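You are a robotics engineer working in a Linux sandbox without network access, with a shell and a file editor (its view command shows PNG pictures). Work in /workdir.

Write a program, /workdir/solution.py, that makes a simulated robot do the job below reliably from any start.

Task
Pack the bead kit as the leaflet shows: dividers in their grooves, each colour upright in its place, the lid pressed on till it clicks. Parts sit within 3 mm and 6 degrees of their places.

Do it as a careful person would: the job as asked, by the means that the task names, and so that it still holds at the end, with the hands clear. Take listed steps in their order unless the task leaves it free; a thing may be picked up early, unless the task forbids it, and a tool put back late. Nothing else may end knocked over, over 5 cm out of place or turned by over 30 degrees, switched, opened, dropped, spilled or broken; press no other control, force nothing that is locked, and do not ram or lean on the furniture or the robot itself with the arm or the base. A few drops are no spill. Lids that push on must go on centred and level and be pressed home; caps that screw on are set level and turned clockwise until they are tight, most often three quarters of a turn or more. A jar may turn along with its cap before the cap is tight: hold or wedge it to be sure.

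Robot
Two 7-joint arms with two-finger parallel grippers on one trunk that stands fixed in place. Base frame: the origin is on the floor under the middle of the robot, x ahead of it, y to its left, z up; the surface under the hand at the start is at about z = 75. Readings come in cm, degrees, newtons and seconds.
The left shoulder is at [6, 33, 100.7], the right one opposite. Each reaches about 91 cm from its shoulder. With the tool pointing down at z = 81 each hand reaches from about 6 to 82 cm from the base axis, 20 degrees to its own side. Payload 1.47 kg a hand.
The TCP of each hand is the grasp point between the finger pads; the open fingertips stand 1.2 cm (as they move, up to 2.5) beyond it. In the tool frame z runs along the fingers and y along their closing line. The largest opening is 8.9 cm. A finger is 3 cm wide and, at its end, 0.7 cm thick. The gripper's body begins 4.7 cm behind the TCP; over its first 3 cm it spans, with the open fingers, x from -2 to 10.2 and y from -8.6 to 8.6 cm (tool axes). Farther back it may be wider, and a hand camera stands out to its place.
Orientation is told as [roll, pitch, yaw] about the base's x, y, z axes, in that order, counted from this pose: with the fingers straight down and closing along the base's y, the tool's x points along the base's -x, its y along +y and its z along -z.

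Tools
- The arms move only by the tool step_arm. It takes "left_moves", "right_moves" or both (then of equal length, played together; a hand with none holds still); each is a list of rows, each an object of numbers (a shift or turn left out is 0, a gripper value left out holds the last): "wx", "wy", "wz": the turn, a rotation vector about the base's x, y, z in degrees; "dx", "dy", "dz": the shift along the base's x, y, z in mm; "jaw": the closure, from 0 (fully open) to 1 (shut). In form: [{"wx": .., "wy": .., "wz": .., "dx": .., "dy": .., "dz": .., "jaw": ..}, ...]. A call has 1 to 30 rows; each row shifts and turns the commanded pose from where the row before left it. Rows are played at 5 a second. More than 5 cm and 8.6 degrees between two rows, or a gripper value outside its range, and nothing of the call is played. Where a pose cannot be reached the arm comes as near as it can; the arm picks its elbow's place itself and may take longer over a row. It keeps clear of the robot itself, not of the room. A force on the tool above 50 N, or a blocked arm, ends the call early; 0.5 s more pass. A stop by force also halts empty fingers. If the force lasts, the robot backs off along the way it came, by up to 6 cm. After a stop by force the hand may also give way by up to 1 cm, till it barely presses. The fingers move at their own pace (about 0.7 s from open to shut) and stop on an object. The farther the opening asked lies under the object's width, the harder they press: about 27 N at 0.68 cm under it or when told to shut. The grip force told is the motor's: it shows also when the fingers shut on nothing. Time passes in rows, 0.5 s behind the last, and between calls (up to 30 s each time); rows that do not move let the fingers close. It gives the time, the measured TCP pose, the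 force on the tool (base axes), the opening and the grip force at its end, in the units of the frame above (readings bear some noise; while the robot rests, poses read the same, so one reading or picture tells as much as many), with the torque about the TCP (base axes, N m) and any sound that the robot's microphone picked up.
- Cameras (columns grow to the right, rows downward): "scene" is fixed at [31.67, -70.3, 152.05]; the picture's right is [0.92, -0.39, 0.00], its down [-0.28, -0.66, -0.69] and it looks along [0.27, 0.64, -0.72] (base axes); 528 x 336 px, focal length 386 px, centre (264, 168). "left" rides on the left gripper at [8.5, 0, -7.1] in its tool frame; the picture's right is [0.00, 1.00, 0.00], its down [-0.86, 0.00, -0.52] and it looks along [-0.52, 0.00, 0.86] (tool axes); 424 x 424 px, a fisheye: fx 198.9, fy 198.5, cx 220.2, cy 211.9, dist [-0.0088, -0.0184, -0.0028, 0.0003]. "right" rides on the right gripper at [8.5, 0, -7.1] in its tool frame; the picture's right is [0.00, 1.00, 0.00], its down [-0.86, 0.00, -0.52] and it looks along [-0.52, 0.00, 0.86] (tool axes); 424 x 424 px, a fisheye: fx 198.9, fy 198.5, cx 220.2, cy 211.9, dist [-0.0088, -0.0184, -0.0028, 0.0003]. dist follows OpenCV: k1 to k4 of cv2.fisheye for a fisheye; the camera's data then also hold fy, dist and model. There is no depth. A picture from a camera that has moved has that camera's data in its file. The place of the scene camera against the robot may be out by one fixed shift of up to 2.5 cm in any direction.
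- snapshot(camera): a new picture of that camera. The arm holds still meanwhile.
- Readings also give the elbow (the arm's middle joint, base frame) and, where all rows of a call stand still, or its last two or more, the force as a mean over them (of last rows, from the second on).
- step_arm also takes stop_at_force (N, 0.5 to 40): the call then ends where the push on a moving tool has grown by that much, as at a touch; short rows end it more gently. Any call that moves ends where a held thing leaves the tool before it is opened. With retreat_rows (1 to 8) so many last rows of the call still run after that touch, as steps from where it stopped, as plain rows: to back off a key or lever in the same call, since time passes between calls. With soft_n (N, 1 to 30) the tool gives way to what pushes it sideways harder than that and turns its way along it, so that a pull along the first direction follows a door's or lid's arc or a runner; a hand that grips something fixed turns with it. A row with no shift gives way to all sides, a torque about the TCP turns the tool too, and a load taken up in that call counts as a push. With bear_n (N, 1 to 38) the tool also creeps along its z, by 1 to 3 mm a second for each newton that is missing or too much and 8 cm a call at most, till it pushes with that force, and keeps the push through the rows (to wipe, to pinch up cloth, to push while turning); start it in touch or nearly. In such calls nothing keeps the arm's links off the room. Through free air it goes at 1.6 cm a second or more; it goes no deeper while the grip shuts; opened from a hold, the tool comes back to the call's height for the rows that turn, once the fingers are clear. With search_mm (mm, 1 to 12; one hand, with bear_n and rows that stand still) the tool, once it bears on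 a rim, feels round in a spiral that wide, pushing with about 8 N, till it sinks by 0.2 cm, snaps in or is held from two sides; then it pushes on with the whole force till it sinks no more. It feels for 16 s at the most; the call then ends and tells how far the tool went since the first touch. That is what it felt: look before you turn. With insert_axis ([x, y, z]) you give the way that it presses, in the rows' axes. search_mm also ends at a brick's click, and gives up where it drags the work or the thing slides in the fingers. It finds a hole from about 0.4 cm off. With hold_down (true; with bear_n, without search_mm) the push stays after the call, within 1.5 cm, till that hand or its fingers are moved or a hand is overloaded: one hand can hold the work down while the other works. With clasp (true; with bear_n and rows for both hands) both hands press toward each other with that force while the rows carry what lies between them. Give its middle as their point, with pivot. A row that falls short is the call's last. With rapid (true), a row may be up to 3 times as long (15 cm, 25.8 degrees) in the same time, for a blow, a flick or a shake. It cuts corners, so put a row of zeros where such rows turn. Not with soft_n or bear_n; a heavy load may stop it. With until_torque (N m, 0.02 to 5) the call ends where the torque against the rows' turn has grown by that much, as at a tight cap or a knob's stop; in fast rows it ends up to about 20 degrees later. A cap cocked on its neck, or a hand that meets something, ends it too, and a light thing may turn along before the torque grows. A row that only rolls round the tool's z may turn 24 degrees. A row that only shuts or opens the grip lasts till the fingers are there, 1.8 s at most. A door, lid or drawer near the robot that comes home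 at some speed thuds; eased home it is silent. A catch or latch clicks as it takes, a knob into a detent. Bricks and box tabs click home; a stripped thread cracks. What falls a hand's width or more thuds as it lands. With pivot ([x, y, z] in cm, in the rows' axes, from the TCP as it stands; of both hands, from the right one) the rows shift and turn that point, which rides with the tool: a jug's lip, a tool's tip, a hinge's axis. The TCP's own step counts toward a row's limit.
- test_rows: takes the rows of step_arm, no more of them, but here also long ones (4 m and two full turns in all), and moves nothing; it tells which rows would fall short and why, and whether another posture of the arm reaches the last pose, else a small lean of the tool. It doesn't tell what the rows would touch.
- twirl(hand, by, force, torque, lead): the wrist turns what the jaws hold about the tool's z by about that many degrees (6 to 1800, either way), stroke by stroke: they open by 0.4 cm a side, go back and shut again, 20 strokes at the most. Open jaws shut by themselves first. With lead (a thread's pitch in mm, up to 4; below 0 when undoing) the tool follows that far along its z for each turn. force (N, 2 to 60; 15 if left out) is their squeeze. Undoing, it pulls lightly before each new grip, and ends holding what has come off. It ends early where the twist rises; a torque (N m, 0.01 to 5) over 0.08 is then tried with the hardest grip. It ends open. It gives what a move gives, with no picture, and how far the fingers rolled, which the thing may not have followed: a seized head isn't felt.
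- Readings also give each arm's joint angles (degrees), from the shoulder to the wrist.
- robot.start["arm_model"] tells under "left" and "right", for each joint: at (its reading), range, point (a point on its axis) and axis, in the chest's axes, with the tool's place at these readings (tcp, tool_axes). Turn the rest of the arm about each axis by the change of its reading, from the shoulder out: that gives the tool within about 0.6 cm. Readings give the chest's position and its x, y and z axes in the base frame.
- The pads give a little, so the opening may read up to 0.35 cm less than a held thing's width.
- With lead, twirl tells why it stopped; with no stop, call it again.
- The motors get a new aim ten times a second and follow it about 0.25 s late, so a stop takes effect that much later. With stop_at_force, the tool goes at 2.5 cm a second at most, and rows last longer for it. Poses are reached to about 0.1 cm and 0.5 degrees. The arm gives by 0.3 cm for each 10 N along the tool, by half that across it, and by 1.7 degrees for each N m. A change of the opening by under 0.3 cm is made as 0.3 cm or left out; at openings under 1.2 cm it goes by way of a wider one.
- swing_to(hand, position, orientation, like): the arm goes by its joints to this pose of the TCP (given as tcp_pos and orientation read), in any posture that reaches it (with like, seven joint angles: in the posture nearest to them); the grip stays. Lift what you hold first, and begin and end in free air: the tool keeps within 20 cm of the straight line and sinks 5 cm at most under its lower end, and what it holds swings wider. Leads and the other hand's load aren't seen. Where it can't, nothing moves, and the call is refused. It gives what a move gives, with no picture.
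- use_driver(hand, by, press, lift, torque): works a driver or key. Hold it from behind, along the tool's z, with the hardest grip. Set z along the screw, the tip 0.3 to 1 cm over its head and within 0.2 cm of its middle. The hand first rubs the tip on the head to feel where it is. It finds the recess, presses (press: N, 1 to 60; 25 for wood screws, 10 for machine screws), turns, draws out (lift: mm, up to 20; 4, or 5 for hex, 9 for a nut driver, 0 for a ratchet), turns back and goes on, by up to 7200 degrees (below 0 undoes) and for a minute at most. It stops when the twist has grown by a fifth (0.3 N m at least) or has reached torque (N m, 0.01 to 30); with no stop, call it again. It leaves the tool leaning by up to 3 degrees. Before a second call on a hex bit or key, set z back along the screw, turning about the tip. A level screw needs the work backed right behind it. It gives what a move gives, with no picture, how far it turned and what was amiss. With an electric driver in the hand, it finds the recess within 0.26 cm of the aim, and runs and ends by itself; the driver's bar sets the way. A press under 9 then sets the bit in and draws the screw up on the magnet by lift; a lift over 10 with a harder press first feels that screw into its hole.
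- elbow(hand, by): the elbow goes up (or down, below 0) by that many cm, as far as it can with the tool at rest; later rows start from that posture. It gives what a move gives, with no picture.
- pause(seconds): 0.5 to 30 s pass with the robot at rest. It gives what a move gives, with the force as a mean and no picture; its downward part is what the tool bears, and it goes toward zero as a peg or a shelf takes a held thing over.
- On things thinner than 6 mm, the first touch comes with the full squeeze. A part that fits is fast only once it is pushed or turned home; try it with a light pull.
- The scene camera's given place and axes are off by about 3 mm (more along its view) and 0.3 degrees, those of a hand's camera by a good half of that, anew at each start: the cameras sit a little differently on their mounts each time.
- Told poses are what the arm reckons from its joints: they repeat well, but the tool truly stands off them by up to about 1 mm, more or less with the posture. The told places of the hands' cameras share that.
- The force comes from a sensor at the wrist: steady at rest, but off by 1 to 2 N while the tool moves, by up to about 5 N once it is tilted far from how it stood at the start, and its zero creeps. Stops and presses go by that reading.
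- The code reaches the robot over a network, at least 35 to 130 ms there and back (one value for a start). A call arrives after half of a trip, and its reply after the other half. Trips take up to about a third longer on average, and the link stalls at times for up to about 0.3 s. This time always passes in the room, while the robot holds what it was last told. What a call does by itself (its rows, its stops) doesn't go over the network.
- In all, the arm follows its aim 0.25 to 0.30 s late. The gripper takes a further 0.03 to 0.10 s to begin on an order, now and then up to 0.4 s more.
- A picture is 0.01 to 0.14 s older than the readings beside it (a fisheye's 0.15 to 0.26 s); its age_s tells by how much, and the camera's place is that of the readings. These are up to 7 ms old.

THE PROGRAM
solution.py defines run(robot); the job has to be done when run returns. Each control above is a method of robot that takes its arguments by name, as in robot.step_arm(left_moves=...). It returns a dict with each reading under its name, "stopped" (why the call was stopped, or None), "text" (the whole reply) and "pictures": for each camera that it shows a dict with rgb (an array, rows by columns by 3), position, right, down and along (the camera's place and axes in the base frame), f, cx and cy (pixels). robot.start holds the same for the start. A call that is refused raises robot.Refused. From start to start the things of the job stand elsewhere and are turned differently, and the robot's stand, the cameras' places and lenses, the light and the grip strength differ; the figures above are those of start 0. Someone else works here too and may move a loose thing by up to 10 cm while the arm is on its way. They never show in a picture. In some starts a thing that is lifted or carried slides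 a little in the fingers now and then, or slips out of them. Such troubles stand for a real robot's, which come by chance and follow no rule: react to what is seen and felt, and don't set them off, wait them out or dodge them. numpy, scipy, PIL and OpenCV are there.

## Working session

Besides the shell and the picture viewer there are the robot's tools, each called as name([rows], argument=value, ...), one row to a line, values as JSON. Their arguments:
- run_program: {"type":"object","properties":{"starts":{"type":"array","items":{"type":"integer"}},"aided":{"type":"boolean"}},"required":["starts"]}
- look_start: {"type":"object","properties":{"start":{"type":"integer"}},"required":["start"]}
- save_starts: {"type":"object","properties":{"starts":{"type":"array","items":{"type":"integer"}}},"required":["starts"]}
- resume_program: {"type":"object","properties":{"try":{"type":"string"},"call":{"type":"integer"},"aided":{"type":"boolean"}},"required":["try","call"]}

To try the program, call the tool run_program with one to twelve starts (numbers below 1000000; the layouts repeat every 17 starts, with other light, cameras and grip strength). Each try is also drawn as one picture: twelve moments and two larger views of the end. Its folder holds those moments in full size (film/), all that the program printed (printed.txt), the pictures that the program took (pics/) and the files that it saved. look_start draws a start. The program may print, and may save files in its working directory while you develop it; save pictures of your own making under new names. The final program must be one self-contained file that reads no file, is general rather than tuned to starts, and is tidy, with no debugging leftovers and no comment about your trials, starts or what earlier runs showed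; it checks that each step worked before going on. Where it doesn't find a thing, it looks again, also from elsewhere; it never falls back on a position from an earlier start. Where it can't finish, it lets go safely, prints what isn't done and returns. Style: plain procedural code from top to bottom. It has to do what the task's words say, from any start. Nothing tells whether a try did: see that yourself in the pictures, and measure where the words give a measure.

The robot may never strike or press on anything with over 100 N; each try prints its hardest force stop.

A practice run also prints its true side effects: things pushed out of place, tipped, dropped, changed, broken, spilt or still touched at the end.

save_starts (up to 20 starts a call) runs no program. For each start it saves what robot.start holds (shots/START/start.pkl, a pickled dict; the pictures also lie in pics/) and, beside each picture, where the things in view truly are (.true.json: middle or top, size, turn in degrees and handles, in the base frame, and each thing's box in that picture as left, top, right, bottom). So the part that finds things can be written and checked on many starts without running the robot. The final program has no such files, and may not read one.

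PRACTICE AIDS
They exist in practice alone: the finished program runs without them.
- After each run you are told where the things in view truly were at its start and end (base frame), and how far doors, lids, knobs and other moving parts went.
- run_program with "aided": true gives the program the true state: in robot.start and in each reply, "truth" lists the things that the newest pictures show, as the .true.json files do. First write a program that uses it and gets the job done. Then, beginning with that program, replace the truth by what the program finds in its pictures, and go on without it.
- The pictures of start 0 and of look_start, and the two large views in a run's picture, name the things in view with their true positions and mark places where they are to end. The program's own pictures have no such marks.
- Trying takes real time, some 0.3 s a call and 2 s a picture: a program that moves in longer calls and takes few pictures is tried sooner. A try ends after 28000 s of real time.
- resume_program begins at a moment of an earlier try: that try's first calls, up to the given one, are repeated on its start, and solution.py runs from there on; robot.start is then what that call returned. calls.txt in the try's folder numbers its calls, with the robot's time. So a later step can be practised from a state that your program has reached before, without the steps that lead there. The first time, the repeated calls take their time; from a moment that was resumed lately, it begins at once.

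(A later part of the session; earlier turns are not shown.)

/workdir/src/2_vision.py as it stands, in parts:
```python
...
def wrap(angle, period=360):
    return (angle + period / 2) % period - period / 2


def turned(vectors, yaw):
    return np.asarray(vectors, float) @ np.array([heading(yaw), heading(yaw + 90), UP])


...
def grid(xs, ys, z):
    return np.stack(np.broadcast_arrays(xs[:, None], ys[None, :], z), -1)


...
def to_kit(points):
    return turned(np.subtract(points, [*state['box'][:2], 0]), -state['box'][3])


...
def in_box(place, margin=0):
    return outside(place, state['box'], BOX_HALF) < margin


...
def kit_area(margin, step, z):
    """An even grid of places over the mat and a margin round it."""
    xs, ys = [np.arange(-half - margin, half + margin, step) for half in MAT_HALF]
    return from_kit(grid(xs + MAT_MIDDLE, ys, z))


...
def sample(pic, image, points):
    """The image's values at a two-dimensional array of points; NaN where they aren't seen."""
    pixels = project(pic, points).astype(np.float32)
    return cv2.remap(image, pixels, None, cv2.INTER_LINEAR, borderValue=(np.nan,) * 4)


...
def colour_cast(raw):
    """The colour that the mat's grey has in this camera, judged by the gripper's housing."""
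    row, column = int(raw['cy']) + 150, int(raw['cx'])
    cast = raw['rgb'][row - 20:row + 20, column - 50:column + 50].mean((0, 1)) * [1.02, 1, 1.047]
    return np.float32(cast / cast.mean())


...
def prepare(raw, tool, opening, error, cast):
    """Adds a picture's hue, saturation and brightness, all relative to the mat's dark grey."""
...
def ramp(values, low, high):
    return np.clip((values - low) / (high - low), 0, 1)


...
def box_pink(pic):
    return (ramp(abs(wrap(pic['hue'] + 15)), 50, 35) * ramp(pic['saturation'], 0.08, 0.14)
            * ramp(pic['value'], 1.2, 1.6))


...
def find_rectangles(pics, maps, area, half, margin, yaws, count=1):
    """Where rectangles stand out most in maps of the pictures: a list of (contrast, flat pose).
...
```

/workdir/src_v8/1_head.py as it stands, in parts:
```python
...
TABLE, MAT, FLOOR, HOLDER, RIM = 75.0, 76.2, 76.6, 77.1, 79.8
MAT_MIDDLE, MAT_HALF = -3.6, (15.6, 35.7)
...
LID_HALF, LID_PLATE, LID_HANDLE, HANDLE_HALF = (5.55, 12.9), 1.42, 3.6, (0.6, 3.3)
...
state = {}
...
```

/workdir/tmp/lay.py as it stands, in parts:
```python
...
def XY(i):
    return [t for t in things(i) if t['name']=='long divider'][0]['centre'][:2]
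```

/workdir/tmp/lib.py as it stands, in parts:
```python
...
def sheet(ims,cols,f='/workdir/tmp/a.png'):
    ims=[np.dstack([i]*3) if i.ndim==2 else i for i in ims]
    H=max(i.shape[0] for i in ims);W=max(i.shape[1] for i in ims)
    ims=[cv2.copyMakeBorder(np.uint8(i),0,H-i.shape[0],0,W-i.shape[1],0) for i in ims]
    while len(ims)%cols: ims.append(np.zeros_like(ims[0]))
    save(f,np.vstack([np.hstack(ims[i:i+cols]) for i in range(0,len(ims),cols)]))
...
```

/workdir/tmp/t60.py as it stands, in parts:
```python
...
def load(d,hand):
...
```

View /workdir/tmp/a.png

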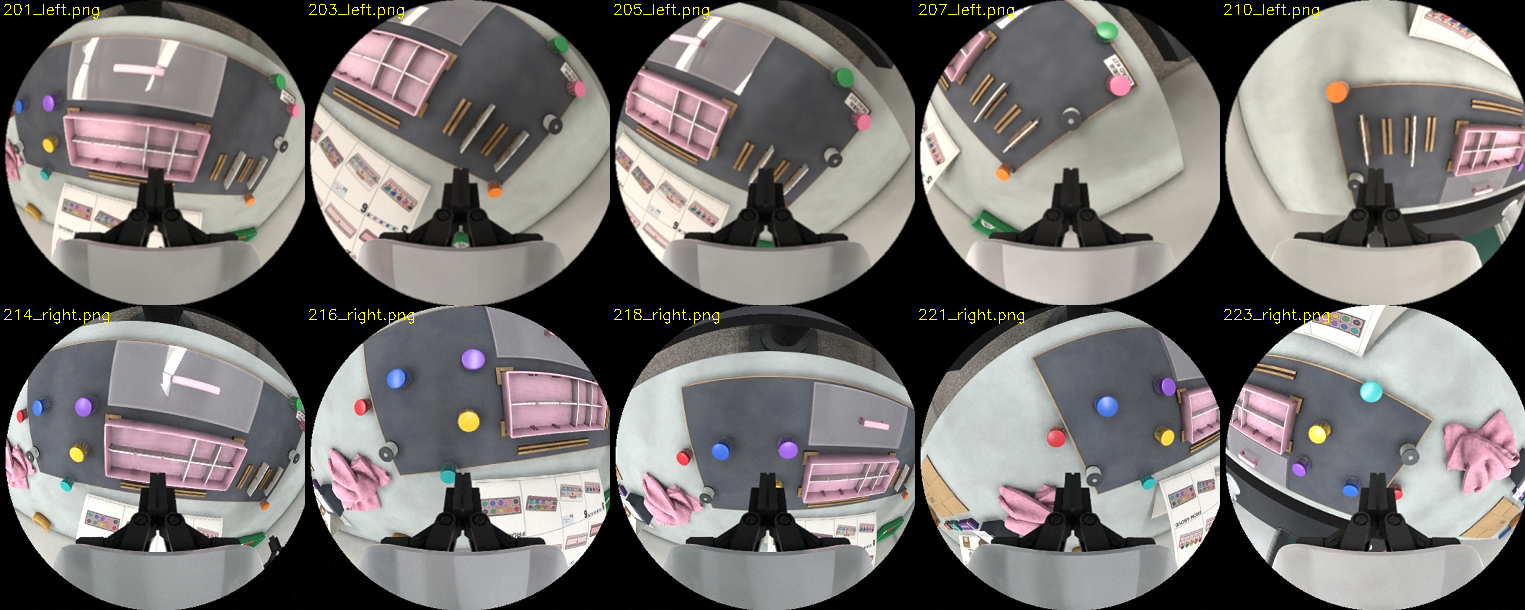

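```bash
cd /workdir && cat > tmp/raw.py <<'E'
# pictures of any run from its pics/ folder, with no calibration
from lib import *
import json
from PIL import Image
def files(run): return sorted(glob.glob('/workdir/runs/%s/pics/*_[lr]*.json'%run),key=lambda f:int(f.split('/')[-1].split('_')[0]))[2:]
def rawpic(f):
    j=json.load(open(f)); j={k:np.array(v) if isinstance(v,list) else v for k,v in j.items()}
    j['rgb']=np.array(Image.open(f[:-4]+'png').convert('RGB')); j['cam']=f.split('_')[-1][:-5]; j['n']=int(f.split('/')[-1].split('_')[0]); return j
def toolof(j):
    A=np.array([j['right'],j['down'],j['along']]); M=np.array([[0,1,0],[-.856,0,-.517],[-.517,0,.856]]); ax=M.T@A
    R=ax.T@np.diag([-1,1,-1]); e=Rotation.from_matrix(R).as_euler('xyz',degrees=True)
    return np.r_[j['position']-np.array([8.5,0,-7.1])@ax,e]
def casts(run):
    c={}
    for f in files(run)[:2]: j=rawpic(f); c[j['cam']]=colour_cast(j)
    return c
def pic_of(f,cast,op=0):
    j=rawpic(f); return prepare(j,toolof(j),op,np.zeros(7),cast[j['cam']])
def boxof(run):
    from lay import XY
    X,Y=XY(int(run.split('start')[1])%17); state['box']=np.array([X-9.5,Y,RIM,0.]); return X,Y
def surveys(run):
    F=[f for f in files(run)[3:] if abs(json.load(open(f))['position'][2]-100.05)<.35]
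    return [F[i:i+10] for i in range(0,len(F)-9,10)]
E
cat tmp/lay.py | head -20; cat > tmp/t94.py <<'E'
from raw import *
def probe(pics,pink):
    area = kit_area(6, 0.25, MAT + LID_HANDLE)
    handles = find_rectangles(pics, [pink(pic) for pic in pics], area, HANDLE_HALF, 1.6, np.arange(-90, 90, 5), 10)
    plate = grid(*[np.linspace(1 - half, half - 1, 15) for half in LID_HALF], 0); out=[]
    for contrast, pose in handles:
        pose[2] = MAT + LID_PLATE
        shades = np.array([sample(pic, pic['white'], pose[:3] + turned(plate, pose[3])) for pic in pics])
        grey = ((shades > 1.15) & (shades < 2.1)).sum() / (np.isfinite(shades).sum() + 1)
        ok=abs(to_kit(pose[:3])[1]) < MAT_HALF[1] - LID_HALF[0] and not in_box(pose[:3], 2)
        if ok: out.append((contrast,grey,to_kit(pose[:3])[:2],np.nanpercentile(shades,[10,50,90])))
    return out
if __name__=='__main__':
  for run in sorted(d.split('/')[-1] for p in sys.argv[1:] for d in glob.glob('/workdir/runs/'+p)):
    boxof(run); cast=casts(run); S=surveys(run)
    for F in S[:4 if '142' in run else 1]:
        o=probe([pic_of(f,cast) for f in F],box_pink)
        t=[x for x in o if np.linalg.norm(x[2]-[-13.8,0])<4.5]; f=[x for x in o if np.linalg.norm(x[2]-[-13.8,0])>=4.5 and x[1]>.4]
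        print(run[-3:],'lid c %.2f g %.2f'%t[0][:2] if t else 'NONE',t[0][3].round(2) if t else '','false',' '.join('c %.2f g %.2f'%x[:2] for x in f[:2]))
E
cd tmp; time python t94.py '064_*' '051_*' '04[89]_*'
```

```text
import json
def things(i):
    th={}
    for c in ['scene','left','right']:
        for t in json.load(open(f'/workdir/shots/{i}/pics/000_{c}.true.json'))['things']:
            th[(t['name'],tuple(t['centre']))]=t
    return list(th.values())
def XY(i):
    return [t for t in things(i) if t['name']=='long divider'][0]['centre'][:2]
114 lid c 0.77 g 0.95 [1.42 1.57 1.77] false 
115 lid c 0.73 g 0.94 [1.48 1.65 1.85] false c 0.74 g 0.53 c 0.53 g 0.45
116 lid c 0.75 g 0.93 [1.46 1.62 1.89] false 
117 lid c 0.79 g 0.93 [1.45 1.61 1.84] false 
118 lid c 0.65 g 0.93 [1.4  1.59 1.8 ] false 
119 lid c 0.77 g 0.93 [1.48 1.61 1.78] false 
120 lid c 0.85 g 0.91 [1.43 1.61 1.88] false 
121 lid c 0.85 g 0.93 [1.32 1.62 1.86] false 
122 lid c 0.76 g 0.93 [1.41 1.55 1.72] false c 0.64 g 0.46 c 0.52 g 0.41
123 lid c 0.78 g 0.91 [1.44 1.61 1.91] false c 0.57 g 0.47
124 lid c 0.71 g 0.93 [1.42 1.63 1.87] false c 0.42 g 0.53
125 lid c 0.75 g 0.92 [1.39 1.61 1.89] false 
126 lid c 0.87 g 0.93 [1.42 1.61 1.79] false 
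127 lid c 0.80 g 0.92 [1.42 1.63 1.86] false 
128 lid c 0.76 g 0.92 [1.38 1.57 1.8 ] false 
129 NONE  false c 0.65 g 0.59 c 0.42 g 0.46
130 lid c 0.84 g 0.89 [1.44 1.66 2.12] false c 0.72 g 0.43
131 lid c 0.75 g 0.94 [1.57 1.76 1.92] false c 0.47 g 0.42
132 lid c 0.83 g 0.93 [1.43 1.59 1.86] false c 0.74 g 0.51 c 0.51 g 0.42
133 lid c 0.83 g 0.94 [1.42 1.62 1.83] false 
134 lid c 0.83 g 0.93 [1.48 1.63 1.87] false 
135 lid c 0.86 g 0.93 [1.45 1.62 1.82] false 
136 lid c 0.79 g 0.94 [1.51 1.69 1.86] false 
137 lid c 0.78 g 0.92 [1.43 1.62 1.82] false 
138 lid c 0.82 g 0.92 [1.41 1.6  1.83] false c 0.57 g 0.45 c 0.48 g 0.41
139 lid c 0.86 g 0.93 [1.4  1.59 1.78] false c 0.57 g 0.44 c 0.47 g 0.41
140 lid c 0.83 g 0.92 [1.45 1.62 1.84] false c 0.55 g 0.46
141 lid c 0.65 g 0.94 [1.35 1.56 1.76] false c 0.43 g 0.49
142 NONE  false 
142 NONE  false 
142 NONE  false 
142 NONE  false 
143 lid c 0.80 g 0.93 [1.41 1.6  1.8 ] false 
144 lid c 0.75 g 0.91 [1.4  1.6  1.83] false 
145 lid c 0.84 g 0.93 [1.42 1.62 1.82] false 
146 lid c 0.86 g 0.91 [1.4  1.6  1.89] false c 0.54 g 0.55 c 0.50 g 0.42
147 lid c 0.82 g 0.86 [1.44 1.67 2.19] false c 0.60 g 0.44
149 lid c 0.81 g 0.93 [1.4  1.58 1.81] false c 0.75 g 0.57 c 0.46 g 0.46
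151 lid c 0.81 g 0.93 [1.4  1.58 1.8 ] false 
real	0m17.724s
user	0m14.699s
sys	0m0.568s
```

```bash
cd /workdir; cat > tmp/t95.py <<'E'
from raw import *
ims=[]
for run in ('064_start142','051_start129','064_start141','048_start118'):
    X,Y=boxof(run); cast=casts(run); F=surveys(run)[0]; pics=[pic_of(f,cast) for f in F]
    print(run,X,Y,{k:v.round(3) for k,v in cast.items()},[p['n'] for p in pics])
    top=np.array([X-22.7,Y,MAT+LID_HANDLE])+grid(np.linspace(-.3,.3,5),np.linspace(-2.5,2.5,20),0)
    for p in pics:
        v=[sample(p,p[k],top) for k in ('hue','saturation','value')]
        if np.isfinite(v[0]).mean()>.8: print('  ',p['n'],'hue %.0f sat %.2f val %.2f pink %.2f'%(np.nanmedian(wrap(v[0])),np.nanmedian(v[1]),np.nanmedian(v[2]),np.nanmean(sample(p,box_pink(p),top))),np.nanmedian([sample(p,np.float32(p['rgb'][...,k]),top) for k in range(3)],(1,2)))
    for p in (pics[0],pics[5]):
        ims+=[cv2.resize(p['rgb'][30:230,60:360],None,fx=1.25,fy=1.25),cv2.resize(np.nan_to_num(box_pink(p))[30:230,60:360]*255,None,fx=1.25,fy=1.25)]
sheet(ims,4)
E
cd tmp; python t95.py
```

```text
064_start142 58.5 10.0 {'left': array([1.027, 0.985, 0.988], dtype=float32), 'right': array([0.981, 0.984, 1.035], dtype=float32)} [35, 38, 40, 42, 45, 69, 71, 73, 76, 78]
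   35 hue 160 sat 0.03 val 2.79 pink 0.01 [255.      251.42432 251.03809]
   40 hue -105 sat 0.04 val 3.18 pink 0.00 [255.      253.15918 254.73047]
   45 hue -23 sat 0.04 val 2.59 pink 0.01 [254.25   232.25   237.1914]
   69 hue -9 sat 0.11 val 2.85 pink 0.54 [254.75879 225.99463 242.79199]
   73 hue -9 sat 0.15 val 2.64 pink 0.96 [241.96289 204.60156 222.15234]
   78 hue 39 sat 0.05 val 2.70 pink 0.03 [255.      246.97168 254.38086]
051_start129 63.5 -10.0 {'left': array([1.051, 0.971, 0.978], dtype=float32), 'right': array([1.033, 0.989, 0.979], dtype=float32)} [32, 35, 37, 39, 42, 65, 67, 69, 72, 74]
   32 hue -79 sat 0.04 val 2.81 pink 0.06 [255.      229.96094 239.55322]
   37 hue -40 sat 0.06 val 2.77 pink 0.05 [255.      220.8418  231.85938]
   42 hue -16 sat 0.10 val 2.60 pink 0.38 [247.40332 204.67383 212.3125 ]
   65 hue -167 sat 0.05 val 2.68 pink 0.00 [254.80664 254.12646 254.54688]
   69 hue -53 sat 0.05 val 2.38 pink 0.03 [255.      231.98486 240.1914 ]
   74 hue -13 sat 0.10 val 2.44 pink 0.46 [234.7168  195.57129 199.11328]
064_start141 68.5 10.0 {'left': array([0.916, 0.987, 1.097], dtype=float32), 'right': array([0.952, 0.98 , 1.068], dtype=float32)} [36, 38, 40, 43, 45, 70, 72, 74, 77, 79]
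   36 hue 34 sat 0.17 val 2.73 pink 0.18 [255.      254.51074 255.     ]
   40 hue 1 sat 0.13 val 3.33 pink 0.83 [219.5503  206.60645 229.62207]
   45 hue 25 sat 0.16 val 2.87 pink 0.79 [252.2998  242.03516 253.34277]
   70 hue 6 sat 0.13 val 2.97 pink 0.82 [238.59277 215.93555 233.4624 ]
   74 hue -8 sat 0.18 val 2.37 pink 1.00 [235.67773 198.93262 223.42822]
   79 hue 5 sat 0.12 val 2.50 pink 0.57 [230.77002 209.72266 228.15723]
048_start118 63.5 0.0 {'left': array([1.016, 0.99 , 0.993], dtype=float32), 'right': array([1.024, 0.992, 0.983], dtype=float32)} [32, 35, 37, 39, 42, 65, 67, 69, 72, 74]
   32 hue -15 sat 0.17 val 3.11 pink 1.00 [220.41113 177.85742 187.51367]
   37 hue -17 sat 0.14 val 3.20 pink 0.95 [250.80078 208.25    219.33154]
   42 hue -12 sat 0.13 val 2.58 pink 0.78 [188.85303 160.07764 164.88916]
   65 hue -61 sat 0.04 val 2.97 pink 0.12 [255.      237.66309 244.54297]
   69 hue -14 sat 0.19 val 2.84 pink 1.00 [239.15625 188.9253  197.28125]
   74 hue -14 sat 0.13 val 2.47 pink 0.75 [225.35498 190.22559 194.86816]
```

View /workdir/tmp/a.png

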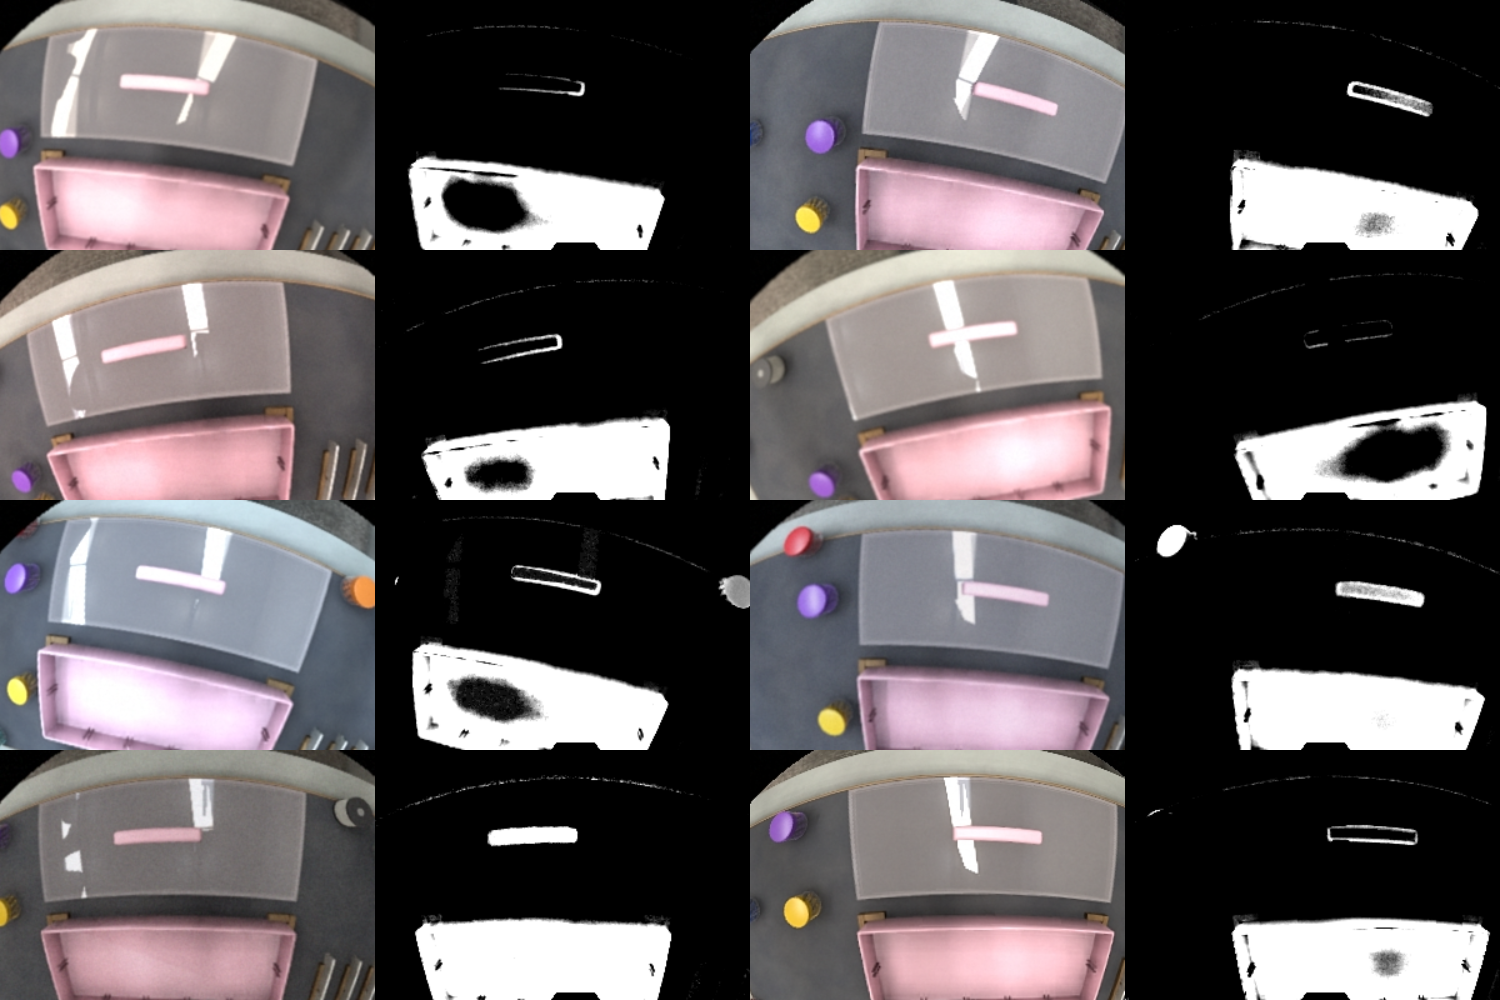

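```bash
cd /workdir; cat > tmp/t96.py <<'E'
from raw import *
from t94 import probe
from multiprocessing import Pool
cv2.setNumThreads(1)
def near(pic,k): return cv2.dilate(np.nan_to_num(box_pink(pic)),np.ones((k,k)))
def clip(pic): return ramp(np.float32(pic['rgb'].max(2)),232,248)
V={'old':box_pink,
 'bright':lambda p:np.maximum(box_pink(p),0.6*ramp(p['value'],2.0,2.3)),
 'clip':lambda p:np.maximum(box_pink(p),0.7*clip(p)),
 'near':lambda p:np.maximum(box_pink(p),clip(p)*np.maximum(near(p,13),0.5)),
}
def one(run):
    X,Y=boxof(run); cast=casts(run); out=[]
    sets=[('survey',[pic_of(f,cast) for f in F]) for F in surveys(run)[:3 if run[-3:] in('142','129') else 1]]
    if '142' not in run: sets.append(('close',[pic_of(files(run)[-1],cast,4)]))
    for what,pics in sets:
        true=np.array([-13.8,0]) if what=='survey' else to_kit(pics[0]['tool'][:3])[:2]; row=[]
        for name,f in V.items():
            o=probe(pics,f); d=[np.linalg.norm(x[2]-true) for x in o]
            t=[(x[0],e) for x,e in zip(o,d) if e<(4.2 if what=='survey' else 1.3) and x[1]>.7]; fa=[x[0] for x,e in zip(o,d) if e>=(4.2 if what=='survey' else 1.3) and x[1]>.7]
            row.append((t[0][0] if t else 0,t[0][1] if t else 9,max(fa+[0])))
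        out.append((run[-3:],what,row))
    return out
if __name__=='__main__':
    runs=sorted(d.split('/')[-1] for p in sys.argv[1:] for d in glob.glob('/workdir/runs/'+p))
    with Pool(2) as p: A=sum(p.map(one,runs),[])
    for what in ('survey','close'):
        B=[a for a in A if a[1]==what]; print(what,len(B))
        for k,name in enumerate(V):
            c=np.array([b[2][k] for b in B]); print('  ',name,'true c',np.percentile(c[:,0],[0,5,50]).round(2),'dist',np.percentile(c[:,1],[50,90]).round(2),'false',np.percentile(c[:,2],[50,90,100]).round(2),'min margin %.2f'%(c[:,0]-c[:,2]).min())
        for b in B:
            if any(r[0]<.5 or r[0]-r[2]<.2 for r in b[2]): print('     ',b[0],' | '.join('%.2f d%.1f f%.2f'%r for r in b[2]))
E
cd tmp; time python t96.py '064_*' '051_*' '04[46789]_*'
```

```text
survey 70
   old true c [0.   0.   0.76] dist [0.62 3.52] false [0. 0. 0.] min margin 0.00
   bright true c [0.44 0.5  0.73] dist [0.63 0.87] false [0. 0. 0.] min margin 0.44
   clip true c [0.39 0.55 0.75] dist [0.6  0.88] false [0. 0. 0.] min margin 0.39
   near true c [0.47 0.64 0.76] dist [0.6  0.87] false [0. 0. 0.] min margin 0.47
      t74 0.46 d0.9 f0.00 | 0.61 d0.6 f0.00 | 0.66 d0.6 f0.00 | 0.76 d0.6 f0.00
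      t95 0.43 d0.6 f0.00 | 0.56 d0.6 f0.00 | 0.58 d0.6 f0.00 | 0.66 d0.6 f0.00
      100 0.00 d9.0 f0.00 | 0.44 d0.9 f0.00 | 0.39 d1.0 f0.00 | 0.47 d0.9 f0.00
      129 0.00 d9.0 f0.00 | 0.48 d0.9 f0.00 | 0.51 d0.9 f0.00 | 0.61 d0.9 f0.00
      129 0.00 d9.0 f0.00 | 0.50 d0.9 f0.00 | 0.55 d0.9 f0.00 | 0.65 d0.9 f0.00
      129 0.00 d9.0 f0.00 | 0.51 d1.1 f0.00 | 0.57 d1.1 f0.00 | 0.63 d1.1 f0.00
      142 0.00 d9.0 f0.00 | 0.50 d0.6 f0.00 | 0.54 d0.6 f0.00 | 0.64 d0.6 f0.00
      142 0.00 d9.0 f0.00 | 0.48 d0.6 f0.00 | 0.55 d0.6 f0.00 | 0.69 d0.6 f0.00
      142 0.00 d9.0 f0.00 | 0.50 d0.9 f0.00 | 0.57 d0.9 f0.00 | 0.74 d0.9 f0.00
close 65
   old true c [0.7  0.85 0.95] dist [0.45 0.74] false [0.   0.   0.55] min margin 0.39
   bright true c [0.69 0.81 0.92] dist [0.45 0.74] false [0.   0.   0.43] min margin 0.51
   clip true c [0.66 0.81 0.93] dist [0.45 0.74] false [0.   0.   0.55] min margin 0.39
   near true c [0.67 0.82 0.93] dist [0.45 0.74] false [0.   0.   0.55] min margin 0.39
real	1m7.448s
user	1m56.757s
sys	0m3.129s
```

```bash
cd /workdir; ls; cmp solution.py final_v3.py && echo same; wc -l src/*; cat tmp/build.sh
```

```text
__pycache__
aided.py
final_v1.py
final_v2.py
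final_v3.py
pics
runs
shots
solution.py
src
src_v1
src_v2
src_v3
src_v4
src_v5
src_v6
src_v7
src_v8
start0
tmp
same
   50 src/1_head.py
  593 src/2_vision.py
  265 src/3_motion.py
  701 src/4_job.py
  102 src/devtail.py
 1711 total
#!/bin/bash
# build.sh [final | inject WHAT]
cd /workdir
cat src/[1-9]_*.py > solution.py
[ "$1" = final ] || sed "s/^_INJECT = ''/_INJECT = '$2'/" src/devtail.py >> solution.py
python -m py_compile solution.py && wc -l solution.py
```

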